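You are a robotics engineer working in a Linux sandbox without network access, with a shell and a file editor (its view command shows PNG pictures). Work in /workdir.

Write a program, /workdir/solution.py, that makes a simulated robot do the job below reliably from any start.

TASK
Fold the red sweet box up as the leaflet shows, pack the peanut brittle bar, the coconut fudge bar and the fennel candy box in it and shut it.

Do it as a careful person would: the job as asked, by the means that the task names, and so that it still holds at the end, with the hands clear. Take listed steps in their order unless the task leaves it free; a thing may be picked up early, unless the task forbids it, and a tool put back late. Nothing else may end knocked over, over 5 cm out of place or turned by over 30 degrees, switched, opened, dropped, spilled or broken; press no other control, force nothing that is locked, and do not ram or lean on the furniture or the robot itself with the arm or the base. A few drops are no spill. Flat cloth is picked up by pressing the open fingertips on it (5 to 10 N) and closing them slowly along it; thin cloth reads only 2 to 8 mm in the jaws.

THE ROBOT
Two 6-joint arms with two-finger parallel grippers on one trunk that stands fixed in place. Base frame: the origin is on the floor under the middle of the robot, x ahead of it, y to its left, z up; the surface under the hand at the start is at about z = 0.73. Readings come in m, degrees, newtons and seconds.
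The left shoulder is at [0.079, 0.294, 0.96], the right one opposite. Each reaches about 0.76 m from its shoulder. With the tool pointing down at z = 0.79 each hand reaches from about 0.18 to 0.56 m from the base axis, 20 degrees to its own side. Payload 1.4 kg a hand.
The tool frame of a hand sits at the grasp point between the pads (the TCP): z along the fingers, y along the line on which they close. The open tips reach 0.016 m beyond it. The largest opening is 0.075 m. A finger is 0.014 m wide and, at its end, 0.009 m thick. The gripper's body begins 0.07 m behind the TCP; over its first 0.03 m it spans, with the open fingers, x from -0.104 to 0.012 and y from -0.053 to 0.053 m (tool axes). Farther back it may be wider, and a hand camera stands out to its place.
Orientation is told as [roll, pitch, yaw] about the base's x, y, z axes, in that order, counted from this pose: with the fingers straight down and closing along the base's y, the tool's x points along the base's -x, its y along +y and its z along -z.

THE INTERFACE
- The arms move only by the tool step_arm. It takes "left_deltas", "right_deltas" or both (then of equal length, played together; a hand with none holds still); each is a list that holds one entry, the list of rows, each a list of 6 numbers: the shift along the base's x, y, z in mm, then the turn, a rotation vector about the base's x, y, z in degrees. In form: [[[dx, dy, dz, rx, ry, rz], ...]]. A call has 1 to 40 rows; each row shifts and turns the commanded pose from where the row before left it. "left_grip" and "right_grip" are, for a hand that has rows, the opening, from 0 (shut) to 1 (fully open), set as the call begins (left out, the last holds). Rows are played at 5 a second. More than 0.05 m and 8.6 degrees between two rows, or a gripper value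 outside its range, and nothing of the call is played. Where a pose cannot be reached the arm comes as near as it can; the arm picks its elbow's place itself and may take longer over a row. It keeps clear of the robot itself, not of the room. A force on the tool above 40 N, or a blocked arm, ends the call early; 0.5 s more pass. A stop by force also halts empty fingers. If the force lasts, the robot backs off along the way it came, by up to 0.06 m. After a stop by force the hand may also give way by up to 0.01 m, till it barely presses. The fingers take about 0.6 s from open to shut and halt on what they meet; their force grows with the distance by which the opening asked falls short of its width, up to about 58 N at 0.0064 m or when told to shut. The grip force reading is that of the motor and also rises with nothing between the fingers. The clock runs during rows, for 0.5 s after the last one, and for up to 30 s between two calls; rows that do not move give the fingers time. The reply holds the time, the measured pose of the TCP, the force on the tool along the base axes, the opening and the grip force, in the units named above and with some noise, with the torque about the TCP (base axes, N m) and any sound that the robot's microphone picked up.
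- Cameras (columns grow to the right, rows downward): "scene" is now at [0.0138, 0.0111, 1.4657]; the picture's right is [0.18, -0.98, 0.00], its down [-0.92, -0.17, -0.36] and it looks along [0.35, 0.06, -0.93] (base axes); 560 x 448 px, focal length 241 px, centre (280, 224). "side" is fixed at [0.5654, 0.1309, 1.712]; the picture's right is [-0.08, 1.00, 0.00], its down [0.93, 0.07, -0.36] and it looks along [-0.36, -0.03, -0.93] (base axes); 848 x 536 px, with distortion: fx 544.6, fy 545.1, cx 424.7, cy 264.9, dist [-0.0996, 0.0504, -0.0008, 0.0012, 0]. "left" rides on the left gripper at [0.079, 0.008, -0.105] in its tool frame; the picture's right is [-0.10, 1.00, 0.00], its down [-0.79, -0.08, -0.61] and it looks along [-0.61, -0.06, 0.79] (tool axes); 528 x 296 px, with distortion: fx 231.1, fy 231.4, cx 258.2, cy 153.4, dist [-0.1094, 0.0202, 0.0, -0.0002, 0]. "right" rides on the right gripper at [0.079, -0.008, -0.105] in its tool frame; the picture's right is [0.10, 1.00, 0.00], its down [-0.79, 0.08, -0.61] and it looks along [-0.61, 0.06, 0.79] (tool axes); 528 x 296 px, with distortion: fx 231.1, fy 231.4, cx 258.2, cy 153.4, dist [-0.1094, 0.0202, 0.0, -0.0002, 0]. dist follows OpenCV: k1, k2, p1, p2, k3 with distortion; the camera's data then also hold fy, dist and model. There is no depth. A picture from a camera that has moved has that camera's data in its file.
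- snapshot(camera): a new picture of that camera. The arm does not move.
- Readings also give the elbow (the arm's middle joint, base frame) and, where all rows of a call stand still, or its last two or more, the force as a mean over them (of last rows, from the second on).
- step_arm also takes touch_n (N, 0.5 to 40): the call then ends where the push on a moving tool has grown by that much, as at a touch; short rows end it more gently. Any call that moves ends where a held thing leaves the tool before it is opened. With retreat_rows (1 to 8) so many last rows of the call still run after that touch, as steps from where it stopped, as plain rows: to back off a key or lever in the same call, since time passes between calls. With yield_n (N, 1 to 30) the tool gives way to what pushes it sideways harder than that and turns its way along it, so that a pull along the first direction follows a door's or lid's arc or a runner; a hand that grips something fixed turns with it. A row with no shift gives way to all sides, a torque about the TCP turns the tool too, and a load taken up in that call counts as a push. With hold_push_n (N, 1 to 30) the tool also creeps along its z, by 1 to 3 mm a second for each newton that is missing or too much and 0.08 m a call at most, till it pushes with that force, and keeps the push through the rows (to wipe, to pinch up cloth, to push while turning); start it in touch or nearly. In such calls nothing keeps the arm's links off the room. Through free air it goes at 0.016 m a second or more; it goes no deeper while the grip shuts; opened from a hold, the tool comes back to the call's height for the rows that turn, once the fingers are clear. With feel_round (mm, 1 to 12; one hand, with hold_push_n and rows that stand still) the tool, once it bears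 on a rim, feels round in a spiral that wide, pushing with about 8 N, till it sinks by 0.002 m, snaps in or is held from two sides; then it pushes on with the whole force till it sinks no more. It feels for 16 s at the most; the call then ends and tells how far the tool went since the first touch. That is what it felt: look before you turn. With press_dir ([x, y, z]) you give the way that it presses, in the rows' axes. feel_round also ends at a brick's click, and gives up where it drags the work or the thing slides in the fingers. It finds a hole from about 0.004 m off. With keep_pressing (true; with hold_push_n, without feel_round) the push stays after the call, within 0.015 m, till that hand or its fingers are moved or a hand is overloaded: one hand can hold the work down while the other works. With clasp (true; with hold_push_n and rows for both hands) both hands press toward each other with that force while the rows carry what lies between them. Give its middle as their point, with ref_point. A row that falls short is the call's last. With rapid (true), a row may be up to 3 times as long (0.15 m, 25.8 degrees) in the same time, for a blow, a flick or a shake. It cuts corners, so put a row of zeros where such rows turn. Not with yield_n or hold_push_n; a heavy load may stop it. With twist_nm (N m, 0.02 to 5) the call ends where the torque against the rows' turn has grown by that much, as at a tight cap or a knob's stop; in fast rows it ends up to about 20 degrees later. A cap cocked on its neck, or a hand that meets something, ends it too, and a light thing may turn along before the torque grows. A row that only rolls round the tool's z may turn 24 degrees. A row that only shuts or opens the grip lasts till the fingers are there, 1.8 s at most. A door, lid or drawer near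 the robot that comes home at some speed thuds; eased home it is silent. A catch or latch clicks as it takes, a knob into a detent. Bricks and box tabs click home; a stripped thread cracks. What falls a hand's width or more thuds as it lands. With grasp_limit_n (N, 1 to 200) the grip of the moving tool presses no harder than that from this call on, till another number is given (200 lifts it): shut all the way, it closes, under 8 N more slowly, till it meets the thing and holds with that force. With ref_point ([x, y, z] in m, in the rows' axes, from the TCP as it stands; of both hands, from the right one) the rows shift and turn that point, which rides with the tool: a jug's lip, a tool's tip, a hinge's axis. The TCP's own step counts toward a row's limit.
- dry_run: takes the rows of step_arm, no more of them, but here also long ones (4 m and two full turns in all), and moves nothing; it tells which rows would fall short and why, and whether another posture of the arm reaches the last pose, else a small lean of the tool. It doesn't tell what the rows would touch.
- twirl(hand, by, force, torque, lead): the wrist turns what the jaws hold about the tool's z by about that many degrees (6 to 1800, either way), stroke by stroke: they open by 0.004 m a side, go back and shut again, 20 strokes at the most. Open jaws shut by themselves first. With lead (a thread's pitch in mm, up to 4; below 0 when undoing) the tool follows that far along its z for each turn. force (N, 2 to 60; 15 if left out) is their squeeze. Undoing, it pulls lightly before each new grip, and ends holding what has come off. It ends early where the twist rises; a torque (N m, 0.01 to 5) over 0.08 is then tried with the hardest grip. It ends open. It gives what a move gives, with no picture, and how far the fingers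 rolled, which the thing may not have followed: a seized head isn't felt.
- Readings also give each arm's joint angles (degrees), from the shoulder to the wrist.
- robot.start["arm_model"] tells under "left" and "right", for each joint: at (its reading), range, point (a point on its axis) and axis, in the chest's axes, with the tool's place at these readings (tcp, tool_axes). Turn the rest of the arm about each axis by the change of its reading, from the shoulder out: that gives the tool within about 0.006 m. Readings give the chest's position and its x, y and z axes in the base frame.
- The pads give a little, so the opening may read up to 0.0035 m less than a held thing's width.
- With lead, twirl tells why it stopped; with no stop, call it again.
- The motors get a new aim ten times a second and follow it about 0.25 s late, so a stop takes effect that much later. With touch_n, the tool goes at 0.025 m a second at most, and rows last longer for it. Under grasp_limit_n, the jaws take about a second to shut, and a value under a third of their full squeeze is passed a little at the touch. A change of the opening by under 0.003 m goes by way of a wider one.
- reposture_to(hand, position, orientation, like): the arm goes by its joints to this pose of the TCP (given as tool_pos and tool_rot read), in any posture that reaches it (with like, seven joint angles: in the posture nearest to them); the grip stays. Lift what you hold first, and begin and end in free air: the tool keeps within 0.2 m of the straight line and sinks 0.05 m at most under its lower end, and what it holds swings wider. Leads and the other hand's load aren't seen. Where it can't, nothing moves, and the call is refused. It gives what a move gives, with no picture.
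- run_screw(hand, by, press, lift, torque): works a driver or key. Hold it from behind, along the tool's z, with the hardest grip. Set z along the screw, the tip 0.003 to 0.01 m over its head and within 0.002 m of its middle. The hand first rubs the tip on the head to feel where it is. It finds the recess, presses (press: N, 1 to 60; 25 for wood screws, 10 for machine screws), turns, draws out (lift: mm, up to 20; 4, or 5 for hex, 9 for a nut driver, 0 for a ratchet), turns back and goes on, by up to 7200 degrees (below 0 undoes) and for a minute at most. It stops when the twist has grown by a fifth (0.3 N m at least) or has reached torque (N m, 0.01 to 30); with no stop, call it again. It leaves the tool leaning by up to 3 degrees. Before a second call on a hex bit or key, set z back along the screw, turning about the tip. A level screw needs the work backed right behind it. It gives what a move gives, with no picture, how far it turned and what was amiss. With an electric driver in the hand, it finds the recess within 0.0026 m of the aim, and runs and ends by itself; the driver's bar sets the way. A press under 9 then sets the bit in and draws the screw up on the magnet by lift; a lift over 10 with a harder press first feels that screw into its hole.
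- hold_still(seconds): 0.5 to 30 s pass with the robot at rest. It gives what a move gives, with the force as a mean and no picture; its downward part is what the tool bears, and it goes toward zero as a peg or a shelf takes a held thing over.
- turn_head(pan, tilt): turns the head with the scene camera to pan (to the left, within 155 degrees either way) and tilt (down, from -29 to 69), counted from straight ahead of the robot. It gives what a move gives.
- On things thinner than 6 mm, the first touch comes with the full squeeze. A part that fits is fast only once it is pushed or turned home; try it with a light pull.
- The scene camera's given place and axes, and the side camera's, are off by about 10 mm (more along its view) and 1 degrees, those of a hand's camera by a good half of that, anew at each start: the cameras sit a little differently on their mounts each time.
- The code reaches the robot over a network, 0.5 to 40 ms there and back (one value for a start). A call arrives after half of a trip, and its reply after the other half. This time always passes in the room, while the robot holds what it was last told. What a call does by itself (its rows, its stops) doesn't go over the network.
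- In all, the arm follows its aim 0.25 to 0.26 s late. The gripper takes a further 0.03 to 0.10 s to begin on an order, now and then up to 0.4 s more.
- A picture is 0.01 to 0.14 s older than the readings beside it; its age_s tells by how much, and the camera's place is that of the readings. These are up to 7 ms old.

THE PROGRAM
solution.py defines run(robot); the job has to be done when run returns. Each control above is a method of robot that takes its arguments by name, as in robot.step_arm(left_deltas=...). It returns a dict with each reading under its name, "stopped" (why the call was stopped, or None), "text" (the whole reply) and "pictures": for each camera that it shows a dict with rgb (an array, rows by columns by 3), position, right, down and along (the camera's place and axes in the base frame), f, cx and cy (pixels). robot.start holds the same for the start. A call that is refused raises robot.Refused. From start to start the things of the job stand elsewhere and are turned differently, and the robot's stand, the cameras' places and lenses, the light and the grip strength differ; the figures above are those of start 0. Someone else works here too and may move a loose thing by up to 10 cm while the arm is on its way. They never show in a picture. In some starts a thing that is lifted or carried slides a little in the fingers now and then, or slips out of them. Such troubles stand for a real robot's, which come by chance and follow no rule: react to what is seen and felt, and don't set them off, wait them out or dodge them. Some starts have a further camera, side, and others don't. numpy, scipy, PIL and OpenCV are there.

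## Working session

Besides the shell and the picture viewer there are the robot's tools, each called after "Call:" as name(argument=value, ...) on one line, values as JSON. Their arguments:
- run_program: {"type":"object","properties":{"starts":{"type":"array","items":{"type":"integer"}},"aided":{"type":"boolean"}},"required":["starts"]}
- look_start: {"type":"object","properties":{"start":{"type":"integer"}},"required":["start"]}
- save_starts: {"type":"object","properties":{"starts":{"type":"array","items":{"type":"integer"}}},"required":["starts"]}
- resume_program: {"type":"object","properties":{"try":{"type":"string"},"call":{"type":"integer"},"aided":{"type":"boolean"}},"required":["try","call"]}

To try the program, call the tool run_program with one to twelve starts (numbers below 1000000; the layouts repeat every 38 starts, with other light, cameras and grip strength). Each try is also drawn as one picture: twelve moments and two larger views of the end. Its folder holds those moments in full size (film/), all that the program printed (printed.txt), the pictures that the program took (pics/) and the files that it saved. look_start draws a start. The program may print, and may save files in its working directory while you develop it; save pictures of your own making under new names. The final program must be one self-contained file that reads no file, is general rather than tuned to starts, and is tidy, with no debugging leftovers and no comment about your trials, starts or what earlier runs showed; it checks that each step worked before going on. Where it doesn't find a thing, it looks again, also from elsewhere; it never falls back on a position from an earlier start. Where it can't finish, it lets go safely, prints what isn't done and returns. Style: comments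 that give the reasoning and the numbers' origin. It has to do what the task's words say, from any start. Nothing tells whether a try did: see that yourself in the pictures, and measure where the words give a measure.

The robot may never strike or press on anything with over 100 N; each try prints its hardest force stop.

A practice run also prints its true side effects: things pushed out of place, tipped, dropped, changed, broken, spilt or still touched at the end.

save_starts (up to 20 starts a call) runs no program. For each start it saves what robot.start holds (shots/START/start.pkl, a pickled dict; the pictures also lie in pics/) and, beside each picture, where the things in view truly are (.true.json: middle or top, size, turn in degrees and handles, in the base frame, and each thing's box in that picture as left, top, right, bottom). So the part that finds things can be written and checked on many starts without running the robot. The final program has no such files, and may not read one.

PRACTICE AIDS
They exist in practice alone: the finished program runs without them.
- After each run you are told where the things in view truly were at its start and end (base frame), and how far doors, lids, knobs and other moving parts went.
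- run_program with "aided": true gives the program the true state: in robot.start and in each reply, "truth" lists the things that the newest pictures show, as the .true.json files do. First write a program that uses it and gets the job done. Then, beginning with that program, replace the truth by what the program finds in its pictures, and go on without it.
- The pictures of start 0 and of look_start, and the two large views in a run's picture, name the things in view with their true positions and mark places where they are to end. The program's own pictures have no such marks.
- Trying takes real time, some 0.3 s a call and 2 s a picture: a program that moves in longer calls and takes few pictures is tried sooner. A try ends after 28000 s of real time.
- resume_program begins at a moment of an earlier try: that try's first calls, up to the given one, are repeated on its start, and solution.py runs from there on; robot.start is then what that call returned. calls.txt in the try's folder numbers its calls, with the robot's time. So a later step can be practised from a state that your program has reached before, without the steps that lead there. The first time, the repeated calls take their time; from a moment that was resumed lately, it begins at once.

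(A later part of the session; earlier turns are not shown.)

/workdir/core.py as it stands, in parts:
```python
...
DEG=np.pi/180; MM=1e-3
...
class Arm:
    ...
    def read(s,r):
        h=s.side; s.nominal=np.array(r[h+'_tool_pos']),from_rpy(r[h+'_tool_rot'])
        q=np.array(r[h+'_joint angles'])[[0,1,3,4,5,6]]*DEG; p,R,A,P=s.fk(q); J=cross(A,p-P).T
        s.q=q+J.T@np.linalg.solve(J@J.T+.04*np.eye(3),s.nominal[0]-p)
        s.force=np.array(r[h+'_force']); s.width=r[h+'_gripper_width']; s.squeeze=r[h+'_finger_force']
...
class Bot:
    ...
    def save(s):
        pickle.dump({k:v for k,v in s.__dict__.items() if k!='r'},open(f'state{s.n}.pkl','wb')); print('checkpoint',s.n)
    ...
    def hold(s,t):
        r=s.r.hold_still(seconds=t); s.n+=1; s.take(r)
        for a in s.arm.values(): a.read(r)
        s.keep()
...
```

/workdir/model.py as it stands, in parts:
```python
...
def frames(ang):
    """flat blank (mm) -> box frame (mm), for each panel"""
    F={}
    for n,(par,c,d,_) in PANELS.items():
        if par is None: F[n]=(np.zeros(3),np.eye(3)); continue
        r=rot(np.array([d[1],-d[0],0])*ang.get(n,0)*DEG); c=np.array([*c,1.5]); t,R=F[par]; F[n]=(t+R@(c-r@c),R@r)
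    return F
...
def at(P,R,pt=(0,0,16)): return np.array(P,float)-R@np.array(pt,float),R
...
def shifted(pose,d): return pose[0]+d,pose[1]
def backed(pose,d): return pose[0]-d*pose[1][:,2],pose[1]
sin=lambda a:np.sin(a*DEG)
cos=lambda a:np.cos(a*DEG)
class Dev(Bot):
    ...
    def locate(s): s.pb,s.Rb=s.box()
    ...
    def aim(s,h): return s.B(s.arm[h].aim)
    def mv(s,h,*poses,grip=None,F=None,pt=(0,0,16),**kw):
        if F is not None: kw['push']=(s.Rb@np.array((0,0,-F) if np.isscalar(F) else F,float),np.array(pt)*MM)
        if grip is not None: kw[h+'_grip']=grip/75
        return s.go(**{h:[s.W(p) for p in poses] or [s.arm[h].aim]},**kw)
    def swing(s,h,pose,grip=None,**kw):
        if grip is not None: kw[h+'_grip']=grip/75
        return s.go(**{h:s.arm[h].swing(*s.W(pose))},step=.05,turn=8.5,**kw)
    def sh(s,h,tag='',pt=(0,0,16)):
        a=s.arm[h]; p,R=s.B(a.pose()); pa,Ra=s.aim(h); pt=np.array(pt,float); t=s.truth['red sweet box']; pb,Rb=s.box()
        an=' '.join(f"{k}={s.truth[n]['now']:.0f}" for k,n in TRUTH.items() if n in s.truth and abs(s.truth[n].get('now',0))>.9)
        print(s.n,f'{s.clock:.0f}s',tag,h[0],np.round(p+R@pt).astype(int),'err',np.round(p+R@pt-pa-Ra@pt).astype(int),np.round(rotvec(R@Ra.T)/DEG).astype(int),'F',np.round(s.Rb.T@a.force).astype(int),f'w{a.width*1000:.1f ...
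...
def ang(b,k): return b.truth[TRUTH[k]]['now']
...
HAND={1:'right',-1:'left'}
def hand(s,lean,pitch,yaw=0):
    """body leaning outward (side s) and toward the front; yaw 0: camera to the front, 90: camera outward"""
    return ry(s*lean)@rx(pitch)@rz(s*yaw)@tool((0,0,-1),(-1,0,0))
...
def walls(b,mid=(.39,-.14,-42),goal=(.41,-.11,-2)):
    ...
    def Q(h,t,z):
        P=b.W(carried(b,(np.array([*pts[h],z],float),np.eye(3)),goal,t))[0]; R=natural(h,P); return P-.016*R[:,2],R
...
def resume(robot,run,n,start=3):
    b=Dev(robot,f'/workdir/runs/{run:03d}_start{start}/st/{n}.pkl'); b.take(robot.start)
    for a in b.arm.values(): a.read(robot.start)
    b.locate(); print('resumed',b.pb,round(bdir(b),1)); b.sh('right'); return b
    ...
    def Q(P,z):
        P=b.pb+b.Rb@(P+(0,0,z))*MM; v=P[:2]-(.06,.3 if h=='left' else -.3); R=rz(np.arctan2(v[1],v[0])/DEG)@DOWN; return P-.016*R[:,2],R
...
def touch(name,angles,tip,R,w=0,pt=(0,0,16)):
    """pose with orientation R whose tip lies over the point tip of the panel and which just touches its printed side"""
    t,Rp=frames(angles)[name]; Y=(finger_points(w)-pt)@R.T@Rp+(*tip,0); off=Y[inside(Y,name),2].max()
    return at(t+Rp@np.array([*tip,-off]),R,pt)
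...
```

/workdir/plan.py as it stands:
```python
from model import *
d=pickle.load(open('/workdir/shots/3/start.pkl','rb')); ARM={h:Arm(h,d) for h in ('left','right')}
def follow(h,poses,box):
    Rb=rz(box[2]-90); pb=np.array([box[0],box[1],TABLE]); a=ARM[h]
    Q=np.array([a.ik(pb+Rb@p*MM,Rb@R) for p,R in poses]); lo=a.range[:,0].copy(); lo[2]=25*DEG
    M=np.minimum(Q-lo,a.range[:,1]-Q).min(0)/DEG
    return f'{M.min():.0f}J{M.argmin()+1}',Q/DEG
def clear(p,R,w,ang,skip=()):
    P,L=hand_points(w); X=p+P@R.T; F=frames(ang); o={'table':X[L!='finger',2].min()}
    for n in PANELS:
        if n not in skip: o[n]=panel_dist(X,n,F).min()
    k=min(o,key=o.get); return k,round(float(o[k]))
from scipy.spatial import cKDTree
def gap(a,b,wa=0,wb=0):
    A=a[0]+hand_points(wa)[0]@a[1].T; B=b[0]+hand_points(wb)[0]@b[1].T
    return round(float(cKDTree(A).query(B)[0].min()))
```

```bash
cd /workdir; cat >> model.py <<'E'
def roll(b,s,y=-8,pit=28,r=50,z0=17):
    h=HAND[s]; n='R' if s>0 else 'L'; o,t,i=[ang(b,k+n) for k in ('outer','top','inner')]; w=72; TP=(0,s*w/2,16)
    P=lambda o,t,i,l:touch('inner'+n,{'outer'+n:o,'top'+n:t,'inner'+n:i},(s*(165.1+r-3),y),hand(s,l,pit,0),w,TP)
    def go(K0,K1,F,tag):
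        K0,K1=np.array(K0,float),np.array(K1,float); a=K1[:3].sum(); b.mv(h,*[P(*(K0+(K1-K0)*t)) for t in np.linspace(0,1,5)[1:]],F=F*np.array([-s*sin(a),0,cos(a)]),pt=TP,step=.012); b.sh(h,tag,TP)
    K=[(o,t,i,32),(90,3,35,32),(91,10,60,34),(91,13,86,36)]
    p=P(*K[0]); b.swing(h,shifted(p,(s*25,0,30)),grip=w); b.mv(h,shifted(p,(s*12,0,0)),p,step=.015); b.sh(h,'at',TP)
    for K0,K1,F in zip(K,K[1:],(2,3,3)): go(K0,K1,F,f'roll {K1}')
    for A,t,F in ((200,12,3),(215,12,3),(230,15,3),(245,30,3),(258,50,2)):
        T,R=frames({'outerR':90,'topR':t,'innerR':A-90-t})['innerR']; Q=T+R@(165.1+r,0,0); d=np.array([95-Q[0],Q[2]-z0]); w=np.hypot(*d); O=(0,-s*w/2,16)
        b.mv(h,at((s*95,y,z0),hand(s,np.arctan2(d[1],d[0])/DEG,pit,0),O),grip=w,F=F,step=.006,turn=4,grasp_limit_n=200); b.sh(h,f'A {A}',O)
    r=b.mv(h,at((s*90,y,z0-2),hand(s,0,pit,0)),grip=0,F=2,wait=8); b.sh(h,'shut'); print({k:v for k,v in r.items() if 'sound' in k or 'hear' in k})
    b.hold(3); b.sh(h)
    b.mv(h,grip=30,F=0,wait=3); b.sh(h,'open'); b.mv(h,shifted(b.aim(h),(0,-15,75)),step=.015); b.sh(h,'free'); b.locate()
E
cat > solution.py <<'E'
import sys; sys.path.insert(0,'/workdir')
from model import *
@guard
def run(robot):
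    b=resume(robot,62,145); b.lenient=True
    roll(b,1); b.save()
E

```

```text
(no output)
```

Call:
resume_program(try="runs/062_start3", call=145, aided=true)

```text
start 3: the program ran to its end; ended at 304 s after 14 calls; force stops 0; side effects: sweet box right inner is still touched; picture: runs/063_start3/film.png
truly, at the start (base frame, m): red sweet box middle [0.414, -0.085, 0.731], turned -94.0 degrees; peanut brittle bar middle [0.222, 0.152, 0.738], turned 72.0 degrees; red sweet box inside top [0.418, -0.085, 0.733], turned -94.0 degrees; coconut fudge bar middle [0.377, 0.342, 0.738], turned -89.0 degrees; fennel candy box middle [0.375, 0.215, 0.739], turned -135.0 degrees; red sweet box front wall middle [0.323, -0.079, 0.731], turned to 0.0 degrees (shut 90.0, open 0.0); red sweet box right front ear middle [0.316, -0.195, 0.731], turned to -0.0 degrees (shut 90.0, open 0.0); red sweet box left front ear middle [0.332, 0.037, 0.731], turned to -0.0 degrees (shut 90.0, open 0.0); red sweet box right outer wall middle [0.405, -0.211, 0.731], turned to -0.0 degrees (shut 90.0, open 0.0); red sweet box left outer wall middle [0.422, 0.041, 0.731], turned to -0.0 degrees (shut 90.0, open 0.0); red sweet box right wall top middle [0.403, -0.246, 0.731], turned to 0.0 degrees (shut 90.0, open 0.0); red sweet box back wall middle [0.505, -0.091, 0.731], turned to -0.0 degrees (shut 90.0, open 0.0); red sweet box left wall top middle [0.425, 0.077, 0.731], turned to 0.0 degrees (shut 90.0, open 0.0); red sweet box right inner wall middle [0.4, -0.282, 0.731], turned to 0.0 degrees (shut 90.0, open 0.0); red sweet box right back ear middle [0.496, -0.207, 0.731], turned to 0.0 degrees (shut 90.0, open 0.0); red sweet box left back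 ear middle [0.512, 0.025, 0.731], turned to 0.0 degrees (shut 90.0, open 0.0)
truly, at the end (base frame, m): red sweet box middle [0.405, -0.117, 0.731], turned -91.0 degrees; peanut brittle bar middle [0.222, 0.152, 0.738], turned 72.0 degrees; red sweet box inside top [0.409, -0.118, 0.733], turned -91.0 degrees; coconut fudge bar middle [0.377, 0.342, 0.738], turned -89.0 degrees; fennel candy box middle [0.375, 0.215, 0.739], turned -135.0 degrees; red sweet box left outer wall middle [0.409, 0.009, 0.732], turned to 0.6 degrees (shut 90.0, open 0.0); red sweet box right inner wall middle [0.403, -0.216, 0.804], turned to 72.7 degrees (shut 90.0, open 0.0); red sweet box right wall top middle [0.402, -0.246, 0.79], turned to 30.7 degrees (shut 90.0, open 0.0); red sweet box left back ear middle [0.474, -0.003, 0.762], turned to -0.9 degrees (shut 90.0, open 0.0); red sweet box right front ear middle [0.367, -0.206, 0.765], turned to 90.0 degrees (shut 90.0, open 0.0); red sweet box left front ear middle [0.346, 0.0, 0.762], turned to -0.9 degrees (shut 90.0, open 0.0); red sweet box left wall top middle [0.41, 0.044, 0.732], turned to 1.1 degrees (shut 90.0, open 0.0); red sweet box right outer wall middle [0.403, -0.228, 0.759], turned to 57.1 degrees (shut 90.0, open 0.0); red sweet box right back ear middle [0.442, -0.209, 0.767], turned to 88.4 degrees (shut 90.0, open 0.0); red sweet box back wall middle [0.471, -0.119, 0.764], turned to 79.2 degrees (shut 90.0, open 0.0); red sweet box front wall middle [0.343, -0.116, 0.764], turned to 84.3 degrees (shut 90.0, open 0.0)
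truly, parts that move: red sweet box front wall turns from 90 (shut) to 0 (open) degrees: 0 at the start, 0 to 87.3 on the way, 84.3 at the end; red sweet box right front ear turns from 90 (shut) to 0 (open) degrees: -0 at the start, -0 to 100 on the way, 90 at the end; red sweet box left front ear turns from 90 (shut) to 0 (open) degrees: -0 at the start, -1 to -0 on the way, -0.9 at the end; red sweet box right outer wall turns from 90 (shut) to 0 (open) degrees: -0 at the start, -0 to 91.1 on the way, 57.1 at the end; red sweet box left outer wall turns from 90 (shut) to 0 (open) degrees: -0 at the start, -0 to 0.7 on the way, 0.6 at the end; red sweet box right wall top turns from 90 (shut) to 0 (open) degrees: 0 at the start, 0 to 56.8 on the way, 30.7 at the end; red sweet box back wall turns from 90 (shut) to 0 (open) degrees: -0 at the start, -0 to 81.2 on the way, 79.2 at the end; red sweet box left wall top turns from 90 (shut) to 0 (open) degrees: 0 at the start, 0 to 1.1 on the way, 1.1 at the end
 0.0 0
147 283s at r [167 -10  97] err [-1 -2  1] [ 0 -1  1] F [ 1  2 -1] w71.6/0 front=84 back=77 fearR=90 bearR=89 outerR=49 innerR=21 wingR=-1 bearL=-1 | box [0 0 1] 0.0 0
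148 286s roll (90, 3, 35, 32) r [ 67 -13 113] err [-2 -5 -2] [-1 -1  1] F [ 1 -1  1] w71.5/0 front=84 back=77 fearR=90 bearR=90 outerR=90 topR=5 innerR=33 wingR=-1 bearL=-1 | box [0 0 1] 0.1 0
149 287s roll (91, 10, 60, 34) r [ 48 -13  88] err [ 1 -5 -4] [-1 -2  0] F [1 1 4] w71.6/0 front=84 back=77 fearR=97 bearR=93 outerR=91 topR=14 innerR=59 wingR=-1 bearL=-1 | box [0 0 1] 0.1 0
150 289s roll (91, 13, 86, 36) r [ 46 -14  63] err [ 3 -6 -6] [-1 -2  0] F [-1  1  3] w71.6/0 front=84 back=77 fearR=100 bearR=94 outerR=91 topR=13 innerR=93 wingR=-1 bearL=-1 | box [0 0 1] 0.1 0
151 290s A 200 r [ 98 -16  13] err [ 3 -8 -4] [-1 -2  0] F [ 0 -1  5] w64.8/0 front=84 back=77 fearR=99 bearR=94 outerR=91 topR=11 innerR=106 wingR=-1 bearL=-1 | box [0 0 1] 0.1 0
152 291s A 215 r [ 95 -16  16] err [ 0 -8 -1] [-1 -2  1] F [-1 -2 -2] w53.5/1 front=84 back=77 fearR=95 bearR=89 outerR=89 topR=9 innerR=120 wingR=-1 bearL=-1 | box [0 0 1] 0.1 0
STOPPED 153 stopped in row 2 (right hand): the held thing left the tool; the commanded pose is now the measured one
153 292s A 230 r [ 94 -15  19] err [0 0 0] [0 0 0] F [ 0 -1  1] w44.3/0 front=84 back=77 fearR=92 bearR=90 outerR=90 topR=12 innerR=126 wingR=-1 bearL=-1 | box [0 0 1] 0.3 0
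154 293s A 245 r [ 94 -11  18] err [-1 -3  1] [-1  1  1] F [ 4 -4 13] w27.5/44 front=84 back=78 fearR=91 bearR=90 outerR=90 topR=30 innerR=126 wingR=-1 bearL=-1 | box [-2  4  2] 0.3 0
155 294s A 258 r [ 93 -10  20] err [-2 -2  3] [-1  1  1] F [ 0 -2  7] w21.9/34 front=84 back=78 fearR=90 bearR=90 outerR=90 topR=39 innerR=123 wingR=-1 bearL=-1 | box [-2  4  2] 0.3 0
156 297s shut r [ 89 -10  21] err [-1 -2  6] [-1  0  0] F [ 3 -5 13] w7.9/53 front=84 back=80 fearR=90 bearR=90 outerR=90 topR=56 innerR=123 wingR=-1 bearL=-1 | box [-2  5  2] 0.1 0
{}
157 301s  r [ 89 -10  21] err [-1 -2  6] [-1  0  0] F [ 3 -5 13] w7.9/54 front=84 back=81 fearR=90 bearR=90 outerR=90 topR=57 innerR=123 wingR=-1 bearL=-1 | box [-2  5  2] 0.1 0
158 302s open r [87 -6 17] err [-3  2  2] [0 0 0] F [ 1 -2  4] w30.1/1 front=84 back=81 fearR=90 bearR=89 outerR=90 topR=46 innerR=114 wingR=-1 bearL=-1 | box [6 6 1] 1.4 0
159 304s free r [ 92 -23  89] err [ 2  0 -1] [0 0 0] F [ 0 -1 -3] w29.8/0 front=84 back=79 fearR=90 bearR=88 outerR=57 topR=31 innerR=73 wingR=-1 topL=1 | box [ 5 -1  1] 0.5 0
checkpoint 159
```

```bash
cd /workdir; sed 's/front=.. back=.. fearR=[0-9]* bearR=[0-9]*//; s/wingR.*|/|/' runs/059_start3/printed.txt | cut -c1-150; head -12 runs/062_start3/printed.txt | cut -c1-170
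```

```text
resumed [ 0.41 -0.11  0.73] -0.7
106 211s  r [179  25  59] err [3 2 5] [ 1 -1  0] F [ 1  3 -4] w0.2/46  topR=1 | box [0 0 1] 0.0 0
113 221s shut r [227 -16   1] err [ 1 -1  1] [ 0 -1  1] F [ 2 -1 20] w73.3/7  topR=1 | box [0 0 1] 0.0 0
115 224s tilt r [158 -12   2] err [ 3 -1 -6] [-1 -2  1] F [ 3  2 15] w58.3/4  topR=12 innerR=40 | box [0 0 1] -0.2 0
119 231s free r [171  -7  69] err [0 0 3] [ 0 -2  1] F [-1  2 -2] w74.7/0  innerR=22 | box [0 0 1] -0.5 0
121 236s in r [202  -2  32] err [-1 -2  1] [ 0 -1  1] F [ 1 -1  3] w50.4/0  innerR=22 | box [0 0 1] 0.0 0
123 239s shut r [194   0  33] err [1 0 1] [ 0 -1  0] F [ 0 -4  2] w1.7/59  outerR=2 topR=7 innerR=37 | box [1 0 1] 0.2 0
124 242s side 0 108 r [151   1  45] err [1 1 0] [ 0 -1  0] F [ 2 -3  3] w1.7/60  outerR=2 topR=12 innerR=95 | box [1 0 1] -0.2 0
125 245s side 90 115 r [ 76   1 110] err [1 1 1] [ 0 -1  0] F [4 0 2] w1.7/60  outerR=91 innerR=26 | box [1 0 1] -0.2 0
127 253s side 50 100 r [128   1 102] err [-2  1  4] [ 0 -1  0] F [-2  3 -1] w1.7/60  outerR=56 innerR=45 | box [1 0 1] -0.1 0
130 256s free r [183 -22 140] err [0 1 5] [ 0 -1  1] F [-1  3  0] w23.6/0  outerR=50 innerR=45 | box [1 0 1] -0.1 0
checkpoint 130
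132 260s at r [162 -15  84] err [-1  0  2] [ 0 -1  1] F [ 3  4 -1] w43.9/0  outerR=50 innerR=46 | box [0 0 1] 0.0 0
133 262s 150 r [ 83 -15  80] err [-3  0  2] [ 0 -1  1] F [1 1 2] w43.9/0  outerR=90 topR=4 innerR=60 | box [0 0 1] -0.1 0
134 263s 190 r [ 77 -16  57] err [-4 -1  1] [ 0 -1  1] F [ 2 -2  3] w43.8/0  outerR=93 topR=10 innerR=98 | box [0 0 1] -0.1 0
135 265s down r [ 65 -13  56] err [-9  2 24] [0 1 2] F [ 4 -5 21] w43.6/0  outerR=96 topR=14 innerR=95 | box [0 0 1] -0.1 0
136 266s 12 r [ 75 -12  57] err [-15   3  25] [0 3 0] F [ 2 -4 16] w31.9/60  outerR=92 topR=-1 innerR=119 | box [0 0 1] -0.1 0
137 268s shut r [ 79 -12  56] err [-11   3  24] [1 3 0] F [ 3 -7 20] w28.0/60  outerR=90 topR=7 innerR=117 | box [0 0 1] -0.1 0
STOPPED 139 stopped in row 5 (right hand): the held thing left the tool; the commanded pose is now the measured one
ABORT
resumed [ 0.41 -0.11  0.73] -1.2
129 259s  r [192 -23 140] err [2 0 1] [ 0 -1  1] F [-2 -3 -2] w24.0/0 front=71 back=63 fearR=99 bearR=99 outerR=50 innerR=21 wingR=-1 fearL=-1 bearL=-1 | box [0 0 1] 0.0 
133 264s ear shut r [ 88 -37  55] err [ 4 -2  1] [-1 -1  0] F [ 2 -3  3] w2.2/17 front=71 back=63 fearR=91 bearR=99 outerR=50 innerR=21 wingR=-1 fearL=-1 bearL=-1 | box [
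134 265s upright r [ 89 -21  46] err [-2 -4  4] [-1  0  2] F [ 0 -4  8] w2.4/16 front=87 back=63 fearR=92 bearR=99 outerR=50 innerR=21 wingR=-1 fearL=-1 bearL=-1 | box [-
137 268s free r [ 91 -32  90] err [0 0 4] [ 0 -1  1] F [ 0  2 -3] w24.1/0 front=84 back=63 fearR=90 bearR=99 outerR=49 innerR=21 wingR=-1 fearL=-1 bearL=-1 | box [0 0 1] 
140 273s ear shut r [88 41 57] err [ 4 -2  0] [ 0 -1  0] F [ 0 -1  5] w2.5/12 front=84 back=63 fearR=90 bearR=92 outerR=49 innerR=21 wingR=-1 fearL=-1 bearL=-1 | box [0 0
141 274s upright r [88 26 49] err [-3  9  8] [ 2 -1  0] F [0 3 3] w2.5/11 front=84 back=77 fearR=90 bearR=90 outerR=49 innerR=21 wingR=-1 bearL=-1 | box [-1  0  1] -0.7 0
144 277s free r [92 12 90] err [ 1 -1  4] [ 0 -1  0] F [-1  3 -3] w24.6/0 front=84 back=77 fearR=90 bearR=89 outerR=49 innerR=21 wingR=-1 bearL=-1 | box [0 0 1] -0.7 0
checkpoint 145
147 283s at r [166 -11  92] err [ 0 -3  1] [ 0 -1  1] F [ 2  3 -2] w71.3/0 front=84 back=77 fearR=90 bearR=89 outerR=48 innerR=21 wingR=-1 bearL=-1 | box [0 0 1] -0.7 0
148 286s roll (90, 3, 35, 30) r [ 72 -13 111] err [-1 -5  0] [ 0 -1  1] F [2 1 0] w71.2/0 front=84 back=77 fearR=90 bearR=90 outerR=90 topR=5 innerR=31 wingR=-1 bearL=-1 
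149 287s roll (92, 8, 60, 25) r [ 53 -12  89] err [ 1 -4 -3] [-1 -1  0] F [ 2 -1  3] w71.3/0 front=84 back=77 fearR=98 bearR=93 outerR=91 topR=14 innerR=58 wingR=-1 bearL
```

```bash
cd /workdir
cat >> model.py <<'E'
def deep(s,o,t,x=160,y=-8,pit=22):
    n='R' if s>0 else 'L'; T,R=frames({'outer'+n:o,'top'+n:t})['top'+n]
    return at(T+R@np.array([s*x,y,1.5]),hand(s,90-o-t,pit,0),(6,0,16))
def topfold(b,s,o=53):
    h=HAND[s]
    def go(K0,K1,F):
        K0,K1=np.array(K0,float),np.array(K1,float); n=int(max(abs(K1-K0).max()/8,abs(K1.sum()-K0.sum())/6))+2
        b.mv(h,*[deep(s,*(K0+(K1-K0)*t)) for t in np.linspace(0,1,n)[1:]],F=F*np.array([s*sin(K1[0]),0,-cos(K1[0])]),turn=6,step=.012); b.sh(h,f'top {K1}',(6,0,16))
    b.mv(h,deep(s,o,14,200),deep(s,o,10,175),deep(s,o,8),step=.01); b.sh(h,'deep',(6,0,16)); b.mv(h,deep(s,o,3),grip=0,grasp_limit_n=200,wait=3); b.sh(h,'shut',(6,0,16))
    go((o,3),(35,35),4); go((35,35),(10,95),6); b.hold(6); b.sh(h); go((10,95),(60,45),0); go((60,45),(90,25),-2); b.hold(6); go((90,25),(55,50),0)
    b.mv(h,grip=34,wait=1); b.mv(h,shifted(backed(b.aim(h),80),(-s*8,0,0))); b.mv(h,shifted(b.aim(h),(s*50,0,0))); b.sh(h,'free'); b.locate()
E
cat > solution.py <<'E'
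import sys; sys.path.insert(0,'/workdir')
from model import *
@guard
def run(robot):
    b=resume(robot,62,145); h='right'
    b.swing(h,deep(1,49,18,245),grip=30)
    topfold(b,1,49); b.save()
E
cat > t24.py <<'E'
from plan import *
for o,t,x in [(49,18,245),(49,8,160),(35,35,160),(10,95,160),(60,45,160),(90,25,160),(55,50,160)]:
    A={'outerR':o,'topR':t,'front':84,'back':80,'fearR':90,'bearR':90}
    p,R=deep(1,o,t,x)
    print(np.round(p+R@(6,0,16)),clear(p,R,3,A,('innerR','topR','outerR')),follow('right',[(p,R)],(.41,-.11,-1))[0], gap((p,R),at((-75,3,3),hand(-1,35,0,90)),3,60))
E
python3 t24.py
```

```text
[170.  -8. 130.] ('wingR', 81) 55J3 199
[137.  -8.  52.] ('fearR', 37) 46J3 174
[147.  -8.  40.] ('wingR', 29) 45J3 163
[157.  -8.  14.] ('fearR', 10) 49J3 107
[125.  -8.  59.] ('fearR', 23) 55J3 87
[93. -8. 68.] ('fearR', 10) 56J5 39
[130.  -8.  56.] ('lid', 23) 54J3 91
```

Call:
resume_program(try="runs/062_start3", call=145, aided=true)

```text
start 3: the program ran to its end; ended at 310 s after 13 calls; force stops 0; side effects: sweet box is still touched; picture: runs/064_start3/film.png
truly, at the start (base frame, m): red sweet box middle [0.414, -0.085, 0.731], turned -94.0 degrees; peanut brittle bar middle [0.222, 0.152, 0.738], turned 72.0 degrees; red sweet box inside top [0.418, -0.085, 0.733], turned -94.0 degrees; coconut fudge bar middle [0.377, 0.342, 0.738], turned -89.0 degrees; fennel candy box middle [0.375, 0.215, 0.739], turned -135.0 degrees; red sweet box front wall middle [0.323, -0.079, 0.731], turned to 0.0 degrees (shut 90.0, open 0.0); red sweet box right front ear middle [0.316, -0.195, 0.731], turned to -0.0 degrees (shut 90.0, open 0.0); red sweet box left front ear middle [0.332, 0.037, 0.731], turned to -0.0 degrees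 (shut 90.0, open 0.0); red sweet box right outer wall middle [0.405, -0.211, 0.731], turned to -0.0 degrees (shut 90.0, open 0.0); red sweet box left outer wall middle [0.422, 0.041, 0.731], turned to -0.0 degrees (shut 90.0, open 0.0); red sweet box right wall top middle [0.403, -0.246, 0.731], turned to 0.0 degrees (shut 90.0, open 0.0); red sweet box back wall middle [0.505, -0.091, 0.731], turned to -0.0 degrees (shut 90.0, open 0.0); red sweet box left wall top middle [0.425, 0.077, 0.731], turned to 0.0 degrees (shut 90.0, open 0.0); red sweet box right inner wall middle [0.4, -0.282, 0.731], turned to 0.0 degrees (shut 90.0, open 0.0); red sweet box right back ear middle [0.496, -0.207, 0.731], turned to 0.0 degrees (shut 90.0, open 0.0); red sweet box left back ear middle [0.512, 0.025, 0.731], turned to 0.0 degrees (shut 90.0, open 0.0)
truly, at the end (base frame, m): red sweet box middle [0.407, -0.112, 0.731], turned -92.0 degrees; peanut brittle bar middle [0.222, 0.152, 0.738], turned 72.0 degrees; red sweet box inside top [0.411, -0.112, 0.733], turned -92.0 degrees; coconut fudge bar middle [0.377, 0.342, 0.738], turned -89.0 degrees; fennel candy box middle [0.375, 0.215, 0.739], turned -135.0 degrees; red sweet box left outer wall middle [0.41, 0.014, 0.732], turned to 0.8 degrees (shut 90.0, open 0.0); red sweet box left back ear middle [0.476, 0.002, 0.762], turned to -1.0 degrees (shut 90.0, open 0.0); red sweet box left front ear middle [0.347, 0.006, 0.762], turned to -0.9 degrees (shut 90.0, open 0.0); red sweet box right inner wall middle [0.403, -0.238, 0.818], turned to 11.1 degrees (shut 90.0, open 0.0); red sweet box left wall top middle [0.411, 0.049, 0.732], turned to 0.1 degrees (shut 90.0, open 0.0); red sweet box right wall top middle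 [0.403, -0.247, 0.784], turned to 46.1 degrees (shut 90.0, open 0.0); red sweet box back wall middle [0.473, -0.114, 0.763], turned to 76.8 degrees (shut 90.0, open 0.0); red sweet box front wall middle [0.345, -0.111, 0.764], turned to 84.5 degrees (shut 90.0, open 0.0); red sweet box left inner wall middle [0.412, 0.085, 0.733], turned to 0.3 degrees (shut 90.0, open 0.0); red sweet box right front ear middle [0.369, -0.201, 0.765], turned to 90.2 degrees (shut 90.0, open 0.0); red sweet box right outer wall middle [0.404, -0.227, 0.756], turned to 49.5 degrees (shut 90.0, open 0.0)
truly, parts that move: red sweet box front wall turns from 90 (shut) to 0 (open) degrees: 0 at the start, 0 to 84.5 on the way, 84.5 at the end; red sweet box right front ear turns from 90 (shut) to 0 (open) degrees: -0 at the start, -0 to 90.2 on the way, 90.2 at the end; red sweet box left front ear turns from 90 (shut) to 0 (open) degrees: -0 at the start, -0.9 to -0 on the way, -0.9 at the end; red sweet box right outer wall turns from 90 (shut) to 0 (open) degrees: -0 at the start, -0 to 89.9 on the way, 49.5 at the end; red sweet box left outer wall turns from 90 (shut) to 0 (open) degrees: -0 at the start, -0 to 0.9 on the way, 0.8 at the end; red sweet box right wall top turns from 90 (shut) to 0 (open) degrees: 0 at the start, -1.1 to 91.2 on the way, 46.1 at the end; red sweet box back wall turns from 90 (shut) to 0 (open) degrees: -0 at the start, -0 to 76.9 on the way, 76.8 at the end; red sweet box left wall top turns from 90 (shut) to 0 (open) degrees: 0 at the start, 0 to 0.1 on the way, 0.1 at the end
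resumed [ 0.41 -0.11  0.73] -1.9
145 279s  r [191  -5 132] err [0 1 6] [ 0 -2  1] F [-1  4 -1] w24.5/0 front=84 back=77 fearR=90 bearR=89 outerR=49 innerR=21 wingR=-1 bearL=-1 | box [0 0 1] 0.0 0
147 284s deep r [136 -11  53] err [-1 -3  1] [ 0 -2  1] F [0 0 2] w30.3/0 front=84 back=77 fearR=90 bearR=89 outerR=49 innerR=21 wingR=-1 bearL=-1 | box [0 0 1] 0.0 0
148 285s shut r [137 -11  52] err [ 0 -3  0] [ 0 -1  1] F [-2 -1  0] w2.1/60 front=84 back=77 fearR=90 bearR=89 outerR=49 topR=-1 innerR=5 wingR=-1 bearL=-1 | box [0 0 2] 0.0 0
149 287s top [35. 35.] r [147  -9  42] err [ 0 -1  1] [ 0 -1  1] F [-1  4  0] w2.1/60 front=84 back=77 fearR=90 bearR=89 outerR=36 topR=27 innerR=8 wingR=-1 bearL=-1 | box [0 0 1] 0.0 0
150 289s top [10. 95.] r [157  -9  12] err [ 0 -1 -3] [ 0 -1  0] F [ 1 -5  4] w2.1/60 front=84 back=77 fearR=90 bearR=89 outerR=7 topR=91 innerR=8 wingR=-1 bearL=-1 | box [0 0 2] 0.3 0
151 296s  r [157  -4  14] err [ 0 -1 -3] [ 0 -1  0] F [ 1 -4  3] w2.1/60 front=84 back=77 fearR=90 bearR=89 outerR=7 topR=91 innerR=8 wingR=-1 bearL=-1 | box [0 0 2] 0.3 0
152 298s top [60. 45.] r [125  -9  62] err [ 0 -1  3] [ 0 -2  1] F [ 1 -3 -3] w2.1/60 front=84 back=77 fearR=90 bearR=89 outerR=59 topR=42 innerR=5 wingR=-1 bearL=-1 | box [0 1 2] 0.5 1
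153 299s top [90. 25.] r [94 -9 69] err [ 1 -1  1] [ 0 -1  0] F [ 6 -4  0] w2.0/60 front=84 back=77 fearR=90 bearR=89 outerR=90 topR=24 innerR=2 wingR=-1 bearL=-1 | box [0 1 2] 0.3 0
155 307s top [55. 50.] r [129  -8  59] err [-2  0  3] [ 0 -1  1] F [-3  3 -2] w2.0/60 front=84 back=77 fearR=90 bearR=90 outerR=58 topR=46 innerR=2 wingR=-1 bearL=-1 | box [0 1 1] 0.5 0
158 310s free r [153 -32 135] err [0 1 5] [ 0 -1  1] F [-2  3  1] w34.3/0 front=84 back=77 fearR=90 bearR=90 outerR=50 topR=46 innerR=11 wingR=-1 bearL=-1 | box [0 1 1] 0.5 0
checkpoint 158
```

```bash
cd /workdir
cat >> model.py <<'E'
def roll(b,s,y=-8,pit=28,r=48,z0=17):
    h=HAND[s]; n='R' if s>0 else 'L'; o,t,i=[ang(b,k+n) for k in ('outer','top','inner')]; w=72; TP=(0,s*w/2,16)
    P=lambda o,t,i,l:touch('inner'+n,{'outer'+n:o,'top'+n:t,'inner'+n:i},(s*(165.1+r-5),y),hand(s,l,pit,0),w,TP)
    def go(K0,K1,F,tag):
        K0,K1=np.array(K0,float),np.array(K1,float); a=K1[:3].sum(); b.mv(h,*[P(*(K0+(K1-K0)*t)) for t in np.linspace(0,1,5)[1:]],F=F*np.array([-s*sin(a),0,cos(a)]),pt=TP,step=.012); b.sh(h,tag,TP)
    K=[(o,t,i,25),(72,55,18,28),(86,62,24,32),(90,68,32,34)]
    p=P(*K[0]); b.swing(h,shifted(p,(s*25,0,30)),grip=w); b.mv(h,shifted(p,(s*12,0,0)),p,step=.015); b.sh(h,'at',TP)
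    for K0,K1,F in zip(K,K[1:],(1.5,2.5,3)): go(K0,K1,F,f'roll {K1}')
    for A,t,F in ((205,72,2),(220,75,2),(235,78,2),(250,80,2)):
        T,R=frames({'outerR':90,'topR':t,'innerR':A-90-t})['innerR']; Q=T+R@(165.1+r,0,0); d=np.array([95-Q[0],Q[2]-z0]); w=np.hypot(*d); O=(0,-s*w/2,16)
        b.mv(h,at((s*95,y,z0),hand(s,np.arctan2(d[1],d[0])/DEG,pit,0),O),grip=w,F=F,step=.006,turn=4,grasp_limit_n=200); b.sh(h,f'A {A}',O)
    r=b.mv(h,at((s*90,y,z0-2),hand(s,0,pit,0)),grip=0,F=2,wait=8); b.sh(h,'shut'); print([l for l in r['text'].split('\n') if not l.startswith(('left','right','chest','clock'))][:3])
    b.hold(3); b.sh(h)
    b.mv(h,grip=30,F=0,wait=3); b.sh(h,'open'); b.mv(h,shifted(b.aim(h),(0,-15,75)),step=.015); b.sh(h,'free'); b.locate()
E
cat > solution.py <<'E'
import sys; sys.path.insert(0,'/workdir')
from model import *
@guard
def run(robot):
    b=resume(robot,64,158); b.lenient=True
    roll(b,1); b.save()
E

```

```text
(no output)
```

Call:
resume_program(try="runs/064_start3", call=158, aided=true)

```text
start 3: the program ran to its end; ended at 332 s after 13 calls; force stops 1, the hardest at 44 N; side effects: sweet box is still touched; picture: runs/065_start3/film.png
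truly, at the start (base frame, m): red sweet box middle [0.414, -0.085, 0.731], turned -94.0 degrees; peanut brittle bar middle [0.222, 0.152, 0.738], turned 72.0 degrees; red sweet box inside top [0.418, -0.085, 0.733], turned -94.0 degrees; coconut fudge bar middle [0.377, 0.342, 0.738], turned -89.0 degrees; fennel candy box middle [0.375, 0.215, 0.739], turned -135.0 degrees; red sweet box front wall middle [0.323, -0.079, 0.731], turned to 0.0 degrees (shut 90.0, open 0.0); red sweet box right front ear middle [0.316, -0.195, 0.731], turned to -0.0 degrees (shut 90.0, open 0.0); red sweet box left front ear middle [0.332, 0.037, 0.731], turned to -0.0 degrees (shut 90.0, open 0.0); red sweet box right outer wall middle [0.405, -0.211, 0.731], turned to -0.0 degrees (shut 90.0, open 0.0); red sweet box left outer wall middle [0.422, 0.041, 0.731], turned to -0.0 degrees (shut 90.0, open 0.0); red sweet box right wall top middle [0.403, -0.246, 0.731], turned to 0.0 degrees (shut 90.0, open 0.0); red sweet box back wall middle [0.505, -0.091, 0.731], turned to -0.0 degrees (shut 90.0, open 0.0); red sweet box left wall top middle [0.425, 0.077, 0.731], turned to 0.0 degrees (shut 90.0, open 0.0); red sweet box right inner wall middle [0.4, -0.282, 0.731], turned to 0.0 degrees (shut 90.0, open 0.0); red sweet box right back ear middle [0.496, -0.207, 0.731], turned to 0.0 degrees (shut 90.0, open 0.0); red sweet box left back ear middle [0.512, 0.025, 0.731], turned to 0.0 degrees (shut 90.0, open 0.0)
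truly, at the end (base frame, m): red sweet box middle [0.414, -0.093, 0.731], turned -93.0 degrees; peanut brittle bar middle [0.222, 0.152, 0.738], turned 72.0 degrees; red sweet box inside top [0.418, -0.093, 0.733], turned -93.0 degrees; coconut fudge bar middle [0.377, 0.342, 0.738], turned -89.0 degrees; fennel candy box middle [0.375, 0.215, 0.739], turned -135.0 degrees; red sweet box left outer wall middle [0.419, 0.033, 0.732], turned to 0.1 degrees (shut 90.0, open 0.0); red sweet box right inner wall middle [0.408, -0.203, 0.809], turned to 72.2 degrees (shut 90.0, open 0.0); red sweet box left front ear middle [0.356, 0.026, 0.762], turned to -0.9 degrees (shut 90.0, open 0.0); red sweet box left back ear middle [0.485, 0.02, 0.762], turned to -1.0 degrees (shut 90.0, open 0.0); red sweet box front wall middle [0.351, -0.09, 0.763], turned to 82.6 degrees (shut 90.0, open 0.0); red sweet box back wall middle [0.479, -0.096, 0.763], turned to 78.2 degrees (shut 90.0, open 0.0); red sweet box right wall top middle [0.407, -0.227, 0.786], turned to 16.7 degrees (shut 90.0, open 0.0); red sweet box left wall top middle [0.421, 0.069, 0.732], turned to -0.0 degrees (shut 90.0, open 0.0); red sweet box right front ear middle [0.372, -0.177, 0.766], turned to 99.2 degrees (shut 90.0, open 0.0); red sweet box right outer wall middle [0.408, -0.206, 0.757], turned to 52.6 degrees (shut 90.0, open 0.0); red sweet box right lid wing middle [0.493, -0.203, 0.852], turned to -1.0 degrees (shut 90.0, open 0.0)
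truly, parts that move: red sweet box front wall turns from 90 (shut) to 0 (open) degrees: 0 at the start, 0 to 84.5 on the way, 82.6 at the end; red sweet box right front ear turns from 90 (shut) to 0 (open) degrees: -0 at the start, -0 to 129.1 on the way, 99.2 at the end; red sweet box left front ear turns from 90 (shut) to 0 (open) degrees: -0 at the start, -0.9 to -0 on the way, -0.9 at the end; red sweet box right outer wall turns from 90 (shut) to 0 (open) degrees: -0 at the start, -0 to 93 on the way, 52.6 at the end; red sweet box left outer wall turns from 90 (shut) to 0 (open) degrees: -0 at the start, -0 to 0.9 on the way, 0.1 at the end; red sweet box right wall top turns from 90 (shut) to 0 (open) degrees: 0 at the start, -10.3 to 91.2 on the way, 16.7 at the end; red sweet box back wall turns from 90 (shut) to 0 (open) degrees: -0 at the start, -0 to 82.1 on the way, 78.2 at the end; red sweet box left wall top turns from 90 (shut) to 0 (open) degrees: 0 at the start, 0 to 0.1 on the way, -0 at the end
0 bearR=90 outerR=43 topR=51 innerR=17 wingR=-1 bearL=-1 | box [0 0 1] 0.0 0
161 317s roll (72, 55, 18, 28) r [ 75 -12  96] err [-2 -4 -2] [ 0 -2  1] F [1 1 3] w72.2/0 front=84 back=77 fearR=90 bearR=90 outerR=66 topR=62 innerR=20 wingR=-1 bearL=-1 | box [0 0 1] 0.2 0
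162 318s roll (86, 62, 24, 32) r [ 52 -14  75] err [ 2 -6 -5] [-1 -2  0] F [2 1 3] w72.2/0 front=84 back=77 fearR=90 bearR=93 outerR=78 topR=73 innerR=25 wingR=-1 bearL=-1 | box [0 0 1] 0.1 0
163 320s roll (90, 68, 32, 34) r [ 41 -14  66] err [-3 -6  1] [-1  0  1] F [-1  0  5] w72.6/1 front=84 back=80 fearR=90 bearR=116 outerR=89 topR=67 innerR=31 wingR=-1 bearL=-1 | box [0 0 1] 0.1 0
164 321s A 205 r [ 95 -12  27] err [ 0 -4 10] [0 1 1] F [ 5 -6 16] w62.3/6 front=84 back=82 fearR=129 bearR=125 outerR=93 topR=57 innerR=45 wingR=-1 bearL=-1 | box [0 0 1] 0.1 0
165 322s A 220 r [ 93 -11  34] err [-2 -3 17] [0 2 1] F [10 -8 16] w51.6/12 front=84 back=80 fearR=123 bearR=117 outerR=93 topR=30 innerR=80 wingR=-1 bearL=-1 | box [0 0 1] 0.1 0
166 323s A 235 r [ 90 -10  41] err [-5 -2 24] [0 3 2] F [ 12 -11  24] w43.9/49 front=83 back=80 fearR=117 bearR=111 outerR=93 topR=9 innerR=104 wingR=-1 bearL=-1 | box [0 0 1] 0.1 0
167 324s A 250 r [ 85 -10  46] err [-10  -2  29] [0 4 2] F [ 11 -14  25] w41.6/48 front=83 back=80 fearR=114 bearR=109 outerR=93 topR=4 innerR=109 wingR=-1 bearL=-1 | box [0 0 1] 0.3 0
STOPPED 168 stopped in row 3 (right hand): the force on the tool passed its limit at 44 N (the readings are from after the stop); the commanded pose is now the measured one
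168 325s shut r [68 -3 60] err [0 0 0] [0 0 0] F [ 2 -1  9] w27.1/18 front=83 back=80 fearR=114 bearR=109 outerR=92 topR=14 innerR=102 wingR=-1 bearL=-1 | box [-11   6   1] 1.1 0
['stops so far: 1, the hardest at 44 N', 'stopped in row 3 (right hand): the force on the tool passed its limit at 44 N (the readings are from after the stop); the commanded pose is now the measured one']
169 329s  r [71 10 69] err [ 3 13  9] [ 3  0 -1] F [ 6 -5 14] w8.0/56 front=83 back=79 fearR=102 bearR=98 outerR=92 topR=-10 innerR=129 wingR=-1 bearL=-1 | box [-18  10   1] 2.7 0
170 330s open r [60  9 71] err [-9 12 12] [3 1 1] F [ 4 -6 18] w29.7/0 front=83 back=79 fearR=103 bearR=98 outerR=92 topR=11 innerR=78 wingR=-1 bearL=-1 | box [-18  10   1] 2.7 0
171 332s free r [ 72 -28 121] err [  3 -10 -14] [-1 -2  0] F [ 1  0 -3] w29.7/0 front=83 back=78 fearR=99 bearR=98 outerR=53 topR=17 innerR=72 wingR=-1 bearL=-1 | box [-19   6   1] -1.0 0
checkpoint 171
```

```bash
cd /workdir
cat >> model.py <<'E'
def twotips(s,o,t,i,w=None,r=39,v=29,y=-8,pit=25,lean=None):
    F=frames({'outerR':o,'topR':t,'innerR':i}); O=F['outerR'][0]+F['outerR'][1]@(93.3+v,0,0); Q=lambda r:F['innerR'][0]+F['innerR'][1]@(165.1+r,0,0)
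    if w: rs=np.arange(15,60.); r=rs[np.argmin([abs(np.linalg.norm(Q(r)-O)-w) for r in rs])]
    d=Q(r)-O; w=w or np.linalg.norm(d); l=np.arctan2(d[2],-d[0])/DEG if lean is None else lean
    return at((s*O[0],y,O[2]),hand(s,min(l,74),pit,0),(6,-s*w/2,16)),w,l,r
def roll(b,s):
    h=HAND[s]; n='R' if s>0 else 'L'; o,t,i=[ang(b,k+n) for k in ('outer','top','inner')]; w=72; O=lambda w:(6,-s*w/2,16)
    P=[twotips(s,u,t,i,w)[0] for u in np.linspace(o,91,8)]; P[0]=backed(P[0],12)
    b.swing(h,backed(P[0],25),grip=w); b.mv(h,P[0],step=.015); b.sh(h,'at',O(w))
    b.mv(h,*P[1:5],F=(-s*3,0,0),pt=O(w),step=.008,turn=4); b.sh(h,'half',O(w))
    b.mv(h,*P[5:],F=(-s*6,0,0),pt=O(w),step=.008,turn=4); b.sh(h,'up',O(w))
    for A,t,F in ((170,62,6),(190,70,5),(210,74,4),(230,77,3),(248,80,2)):
        p,w,l,r=twotips(s,91,t,A-91-t); b.mv(h,p,grip=w,F=(-s*F,0,-2),pt=O(w),step=.006,turn=4,grasp_limit_n=200); b.sh(h,f'A {A}',O(w))
    r=b.mv(h,at((s*90,-8,27),hand(s,0,25,0),(6,0,16)),grip=0,F=3,wait=8); b.sh(h,'shut'); print([l for l in r['text'].split('\n') if not l.startswith(('left','right','chest','clock'))][:3])
    b.hold(3); b.sh(h)
    b.mv(h,grip=30,F=0,wait=3); b.sh(h,'open'); b.mv(h,shifted(b.aim(h),(0,-15,75)),step=.015); b.sh(h,'free'); b.locate()
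E
cat > solution.py <<'E'
import sys; sys.path.insert(0,'/workdir')
from model import *
@guard
def run(robot):
    b=resume(robot,64,158); b.lenient=True
    roll(b,1); b.save()
E
cat > t24.py <<'E'
from plan import *
for o,t,i,w in [(50,46,11,72),(60,46,11,72),(75,46,11,72),(91,46,11,72),(91,62,17,None),(91,70,29,None),(91,74,45,None),(91,77,62,None),(91,80,77,None)]:
    A={'outerR':o,'topR':t,'innerR':i,'front':84,'back':80,'fearR':90,'bearR':90}
    (p,R),w,l,r=twotips(1,o,t,i,w)
    print(np.round(p+R@(6,-w/2,16)),np.round(p+R@(6,w/2,16)),round(w),round(l),r,clear(p,R,w,A,('innerR','topR','outerR')),clear(p,R,w,A),follow('right',[(p,R)],(.41,-.11,-1))[0], gap((p,R),at((-75,3,3),hand(-1,35,0,90)),w,60))
E
python3 t24.py
```

```text
[113.  -8.  23.] [93. -8. 92.] 72 99 37.0 ('fearR', 22) ('innerR', -1) 16J5 134
[109.  -8.  26.] [89. -8. 95.] 72 89 37.0 ('fearR', 18) ('innerR', -1) 16J5 129
[102.  -8.  29.] [82. -8. 98.] 72 74 37.0 ('fearR', 11) ('innerR', -1) 17J5 122
[94. -8. 31.] [57. -8. 92.] 72 58 37.0 ('fearR', 3) ('innerR', 0) 33J5 97
[94. -8. 31.] [48. -8. 78.] 66 46 39 ('fearR', 3) ('outerR', 0) 39J3 95
[94. -8. 31.] [47. -8. 63.] 58 35 39 ('fearR', 3) ('innerR', 0) 39J3 101
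[94. -8. 31.] [51. -8. 50.] 47 24 39 ('fearR', 3) ('innerR', 0) 41J3 95
[94. -8. 31.] [59. -8. 39.] 36 14 39 ('fearR', 3) ('outerR', 0) 43J3 83
[94. -8. 31.] [69. -8. 32.] 25 3 39 ('fearR', 3) ('innerR', 0) 46J3 74
```

```bash
cd /workdir; python3 - <<'E'
s=open('model.py').read()
s=s.replace("return at((s*O[0],y,O[2]),hand(s,min(l,74),pit,0),(6,-s*w/2,16)),w,l,r","return at((s*Q(r)[0],y,Q(r)[2]),hand(s,min(l,70),pit,0),(6,s*w/2,16)),w,l,r")
s=s.replace("P=[twotips(s,u,t,i,w)[0] for u in np.linspace(o,91,8)]; P[0]=backed(P[0],12)","P=[twotips(s,u,t+3,i+2,w)[0] for u in np.linspace(o,91,8)]; P[0]=backed(P[0],12)")
open('model.py','w').write(s)
E
python3 t24.py
```

```text
[150.  -8.  26.] [125.  -8.  94.] 72 99 37.0 ('table', 36) ('innerR', 0) 17J5 164
[133.  -8.  30.] [108.  -8.  98.] 72 89 37.0 ('table', 40) ('innerR', 0) 18J5 147
[108.  -8.  31.] [83. -8. 99.] 72 74 37.0 ('fearR', 16) ('innerR', 0) 20J5 122
[94. -8. 31.] [57. -8. 92.] 72 58 37.0 ('fearR', 3) ('outerR', 0) 33J5 97
[94. -8. 31.] [48. -8. 78.] 66 46 39 ('fearR', 3) ('outerR', 0) 39J3 95
[94. -8. 31.] [47. -8. 63.] 58 35 39 ('fearR', 3) ('innerR', 0) 39J3 101
[94. -8. 31.] [51. -8. 50.] 47 24 39 ('fearR', 3) ('innerR', 0) 41J3 95
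[94. -8. 31.] [59. -8. 39.] 36 14 39 ('fearR', 3) ('outerR', 0) 43J3 83
[94. -8. 31.] [69. -8. 32.] 25 3 39 ('fearR', 3) ('innerR', 0) 46J3 74
```

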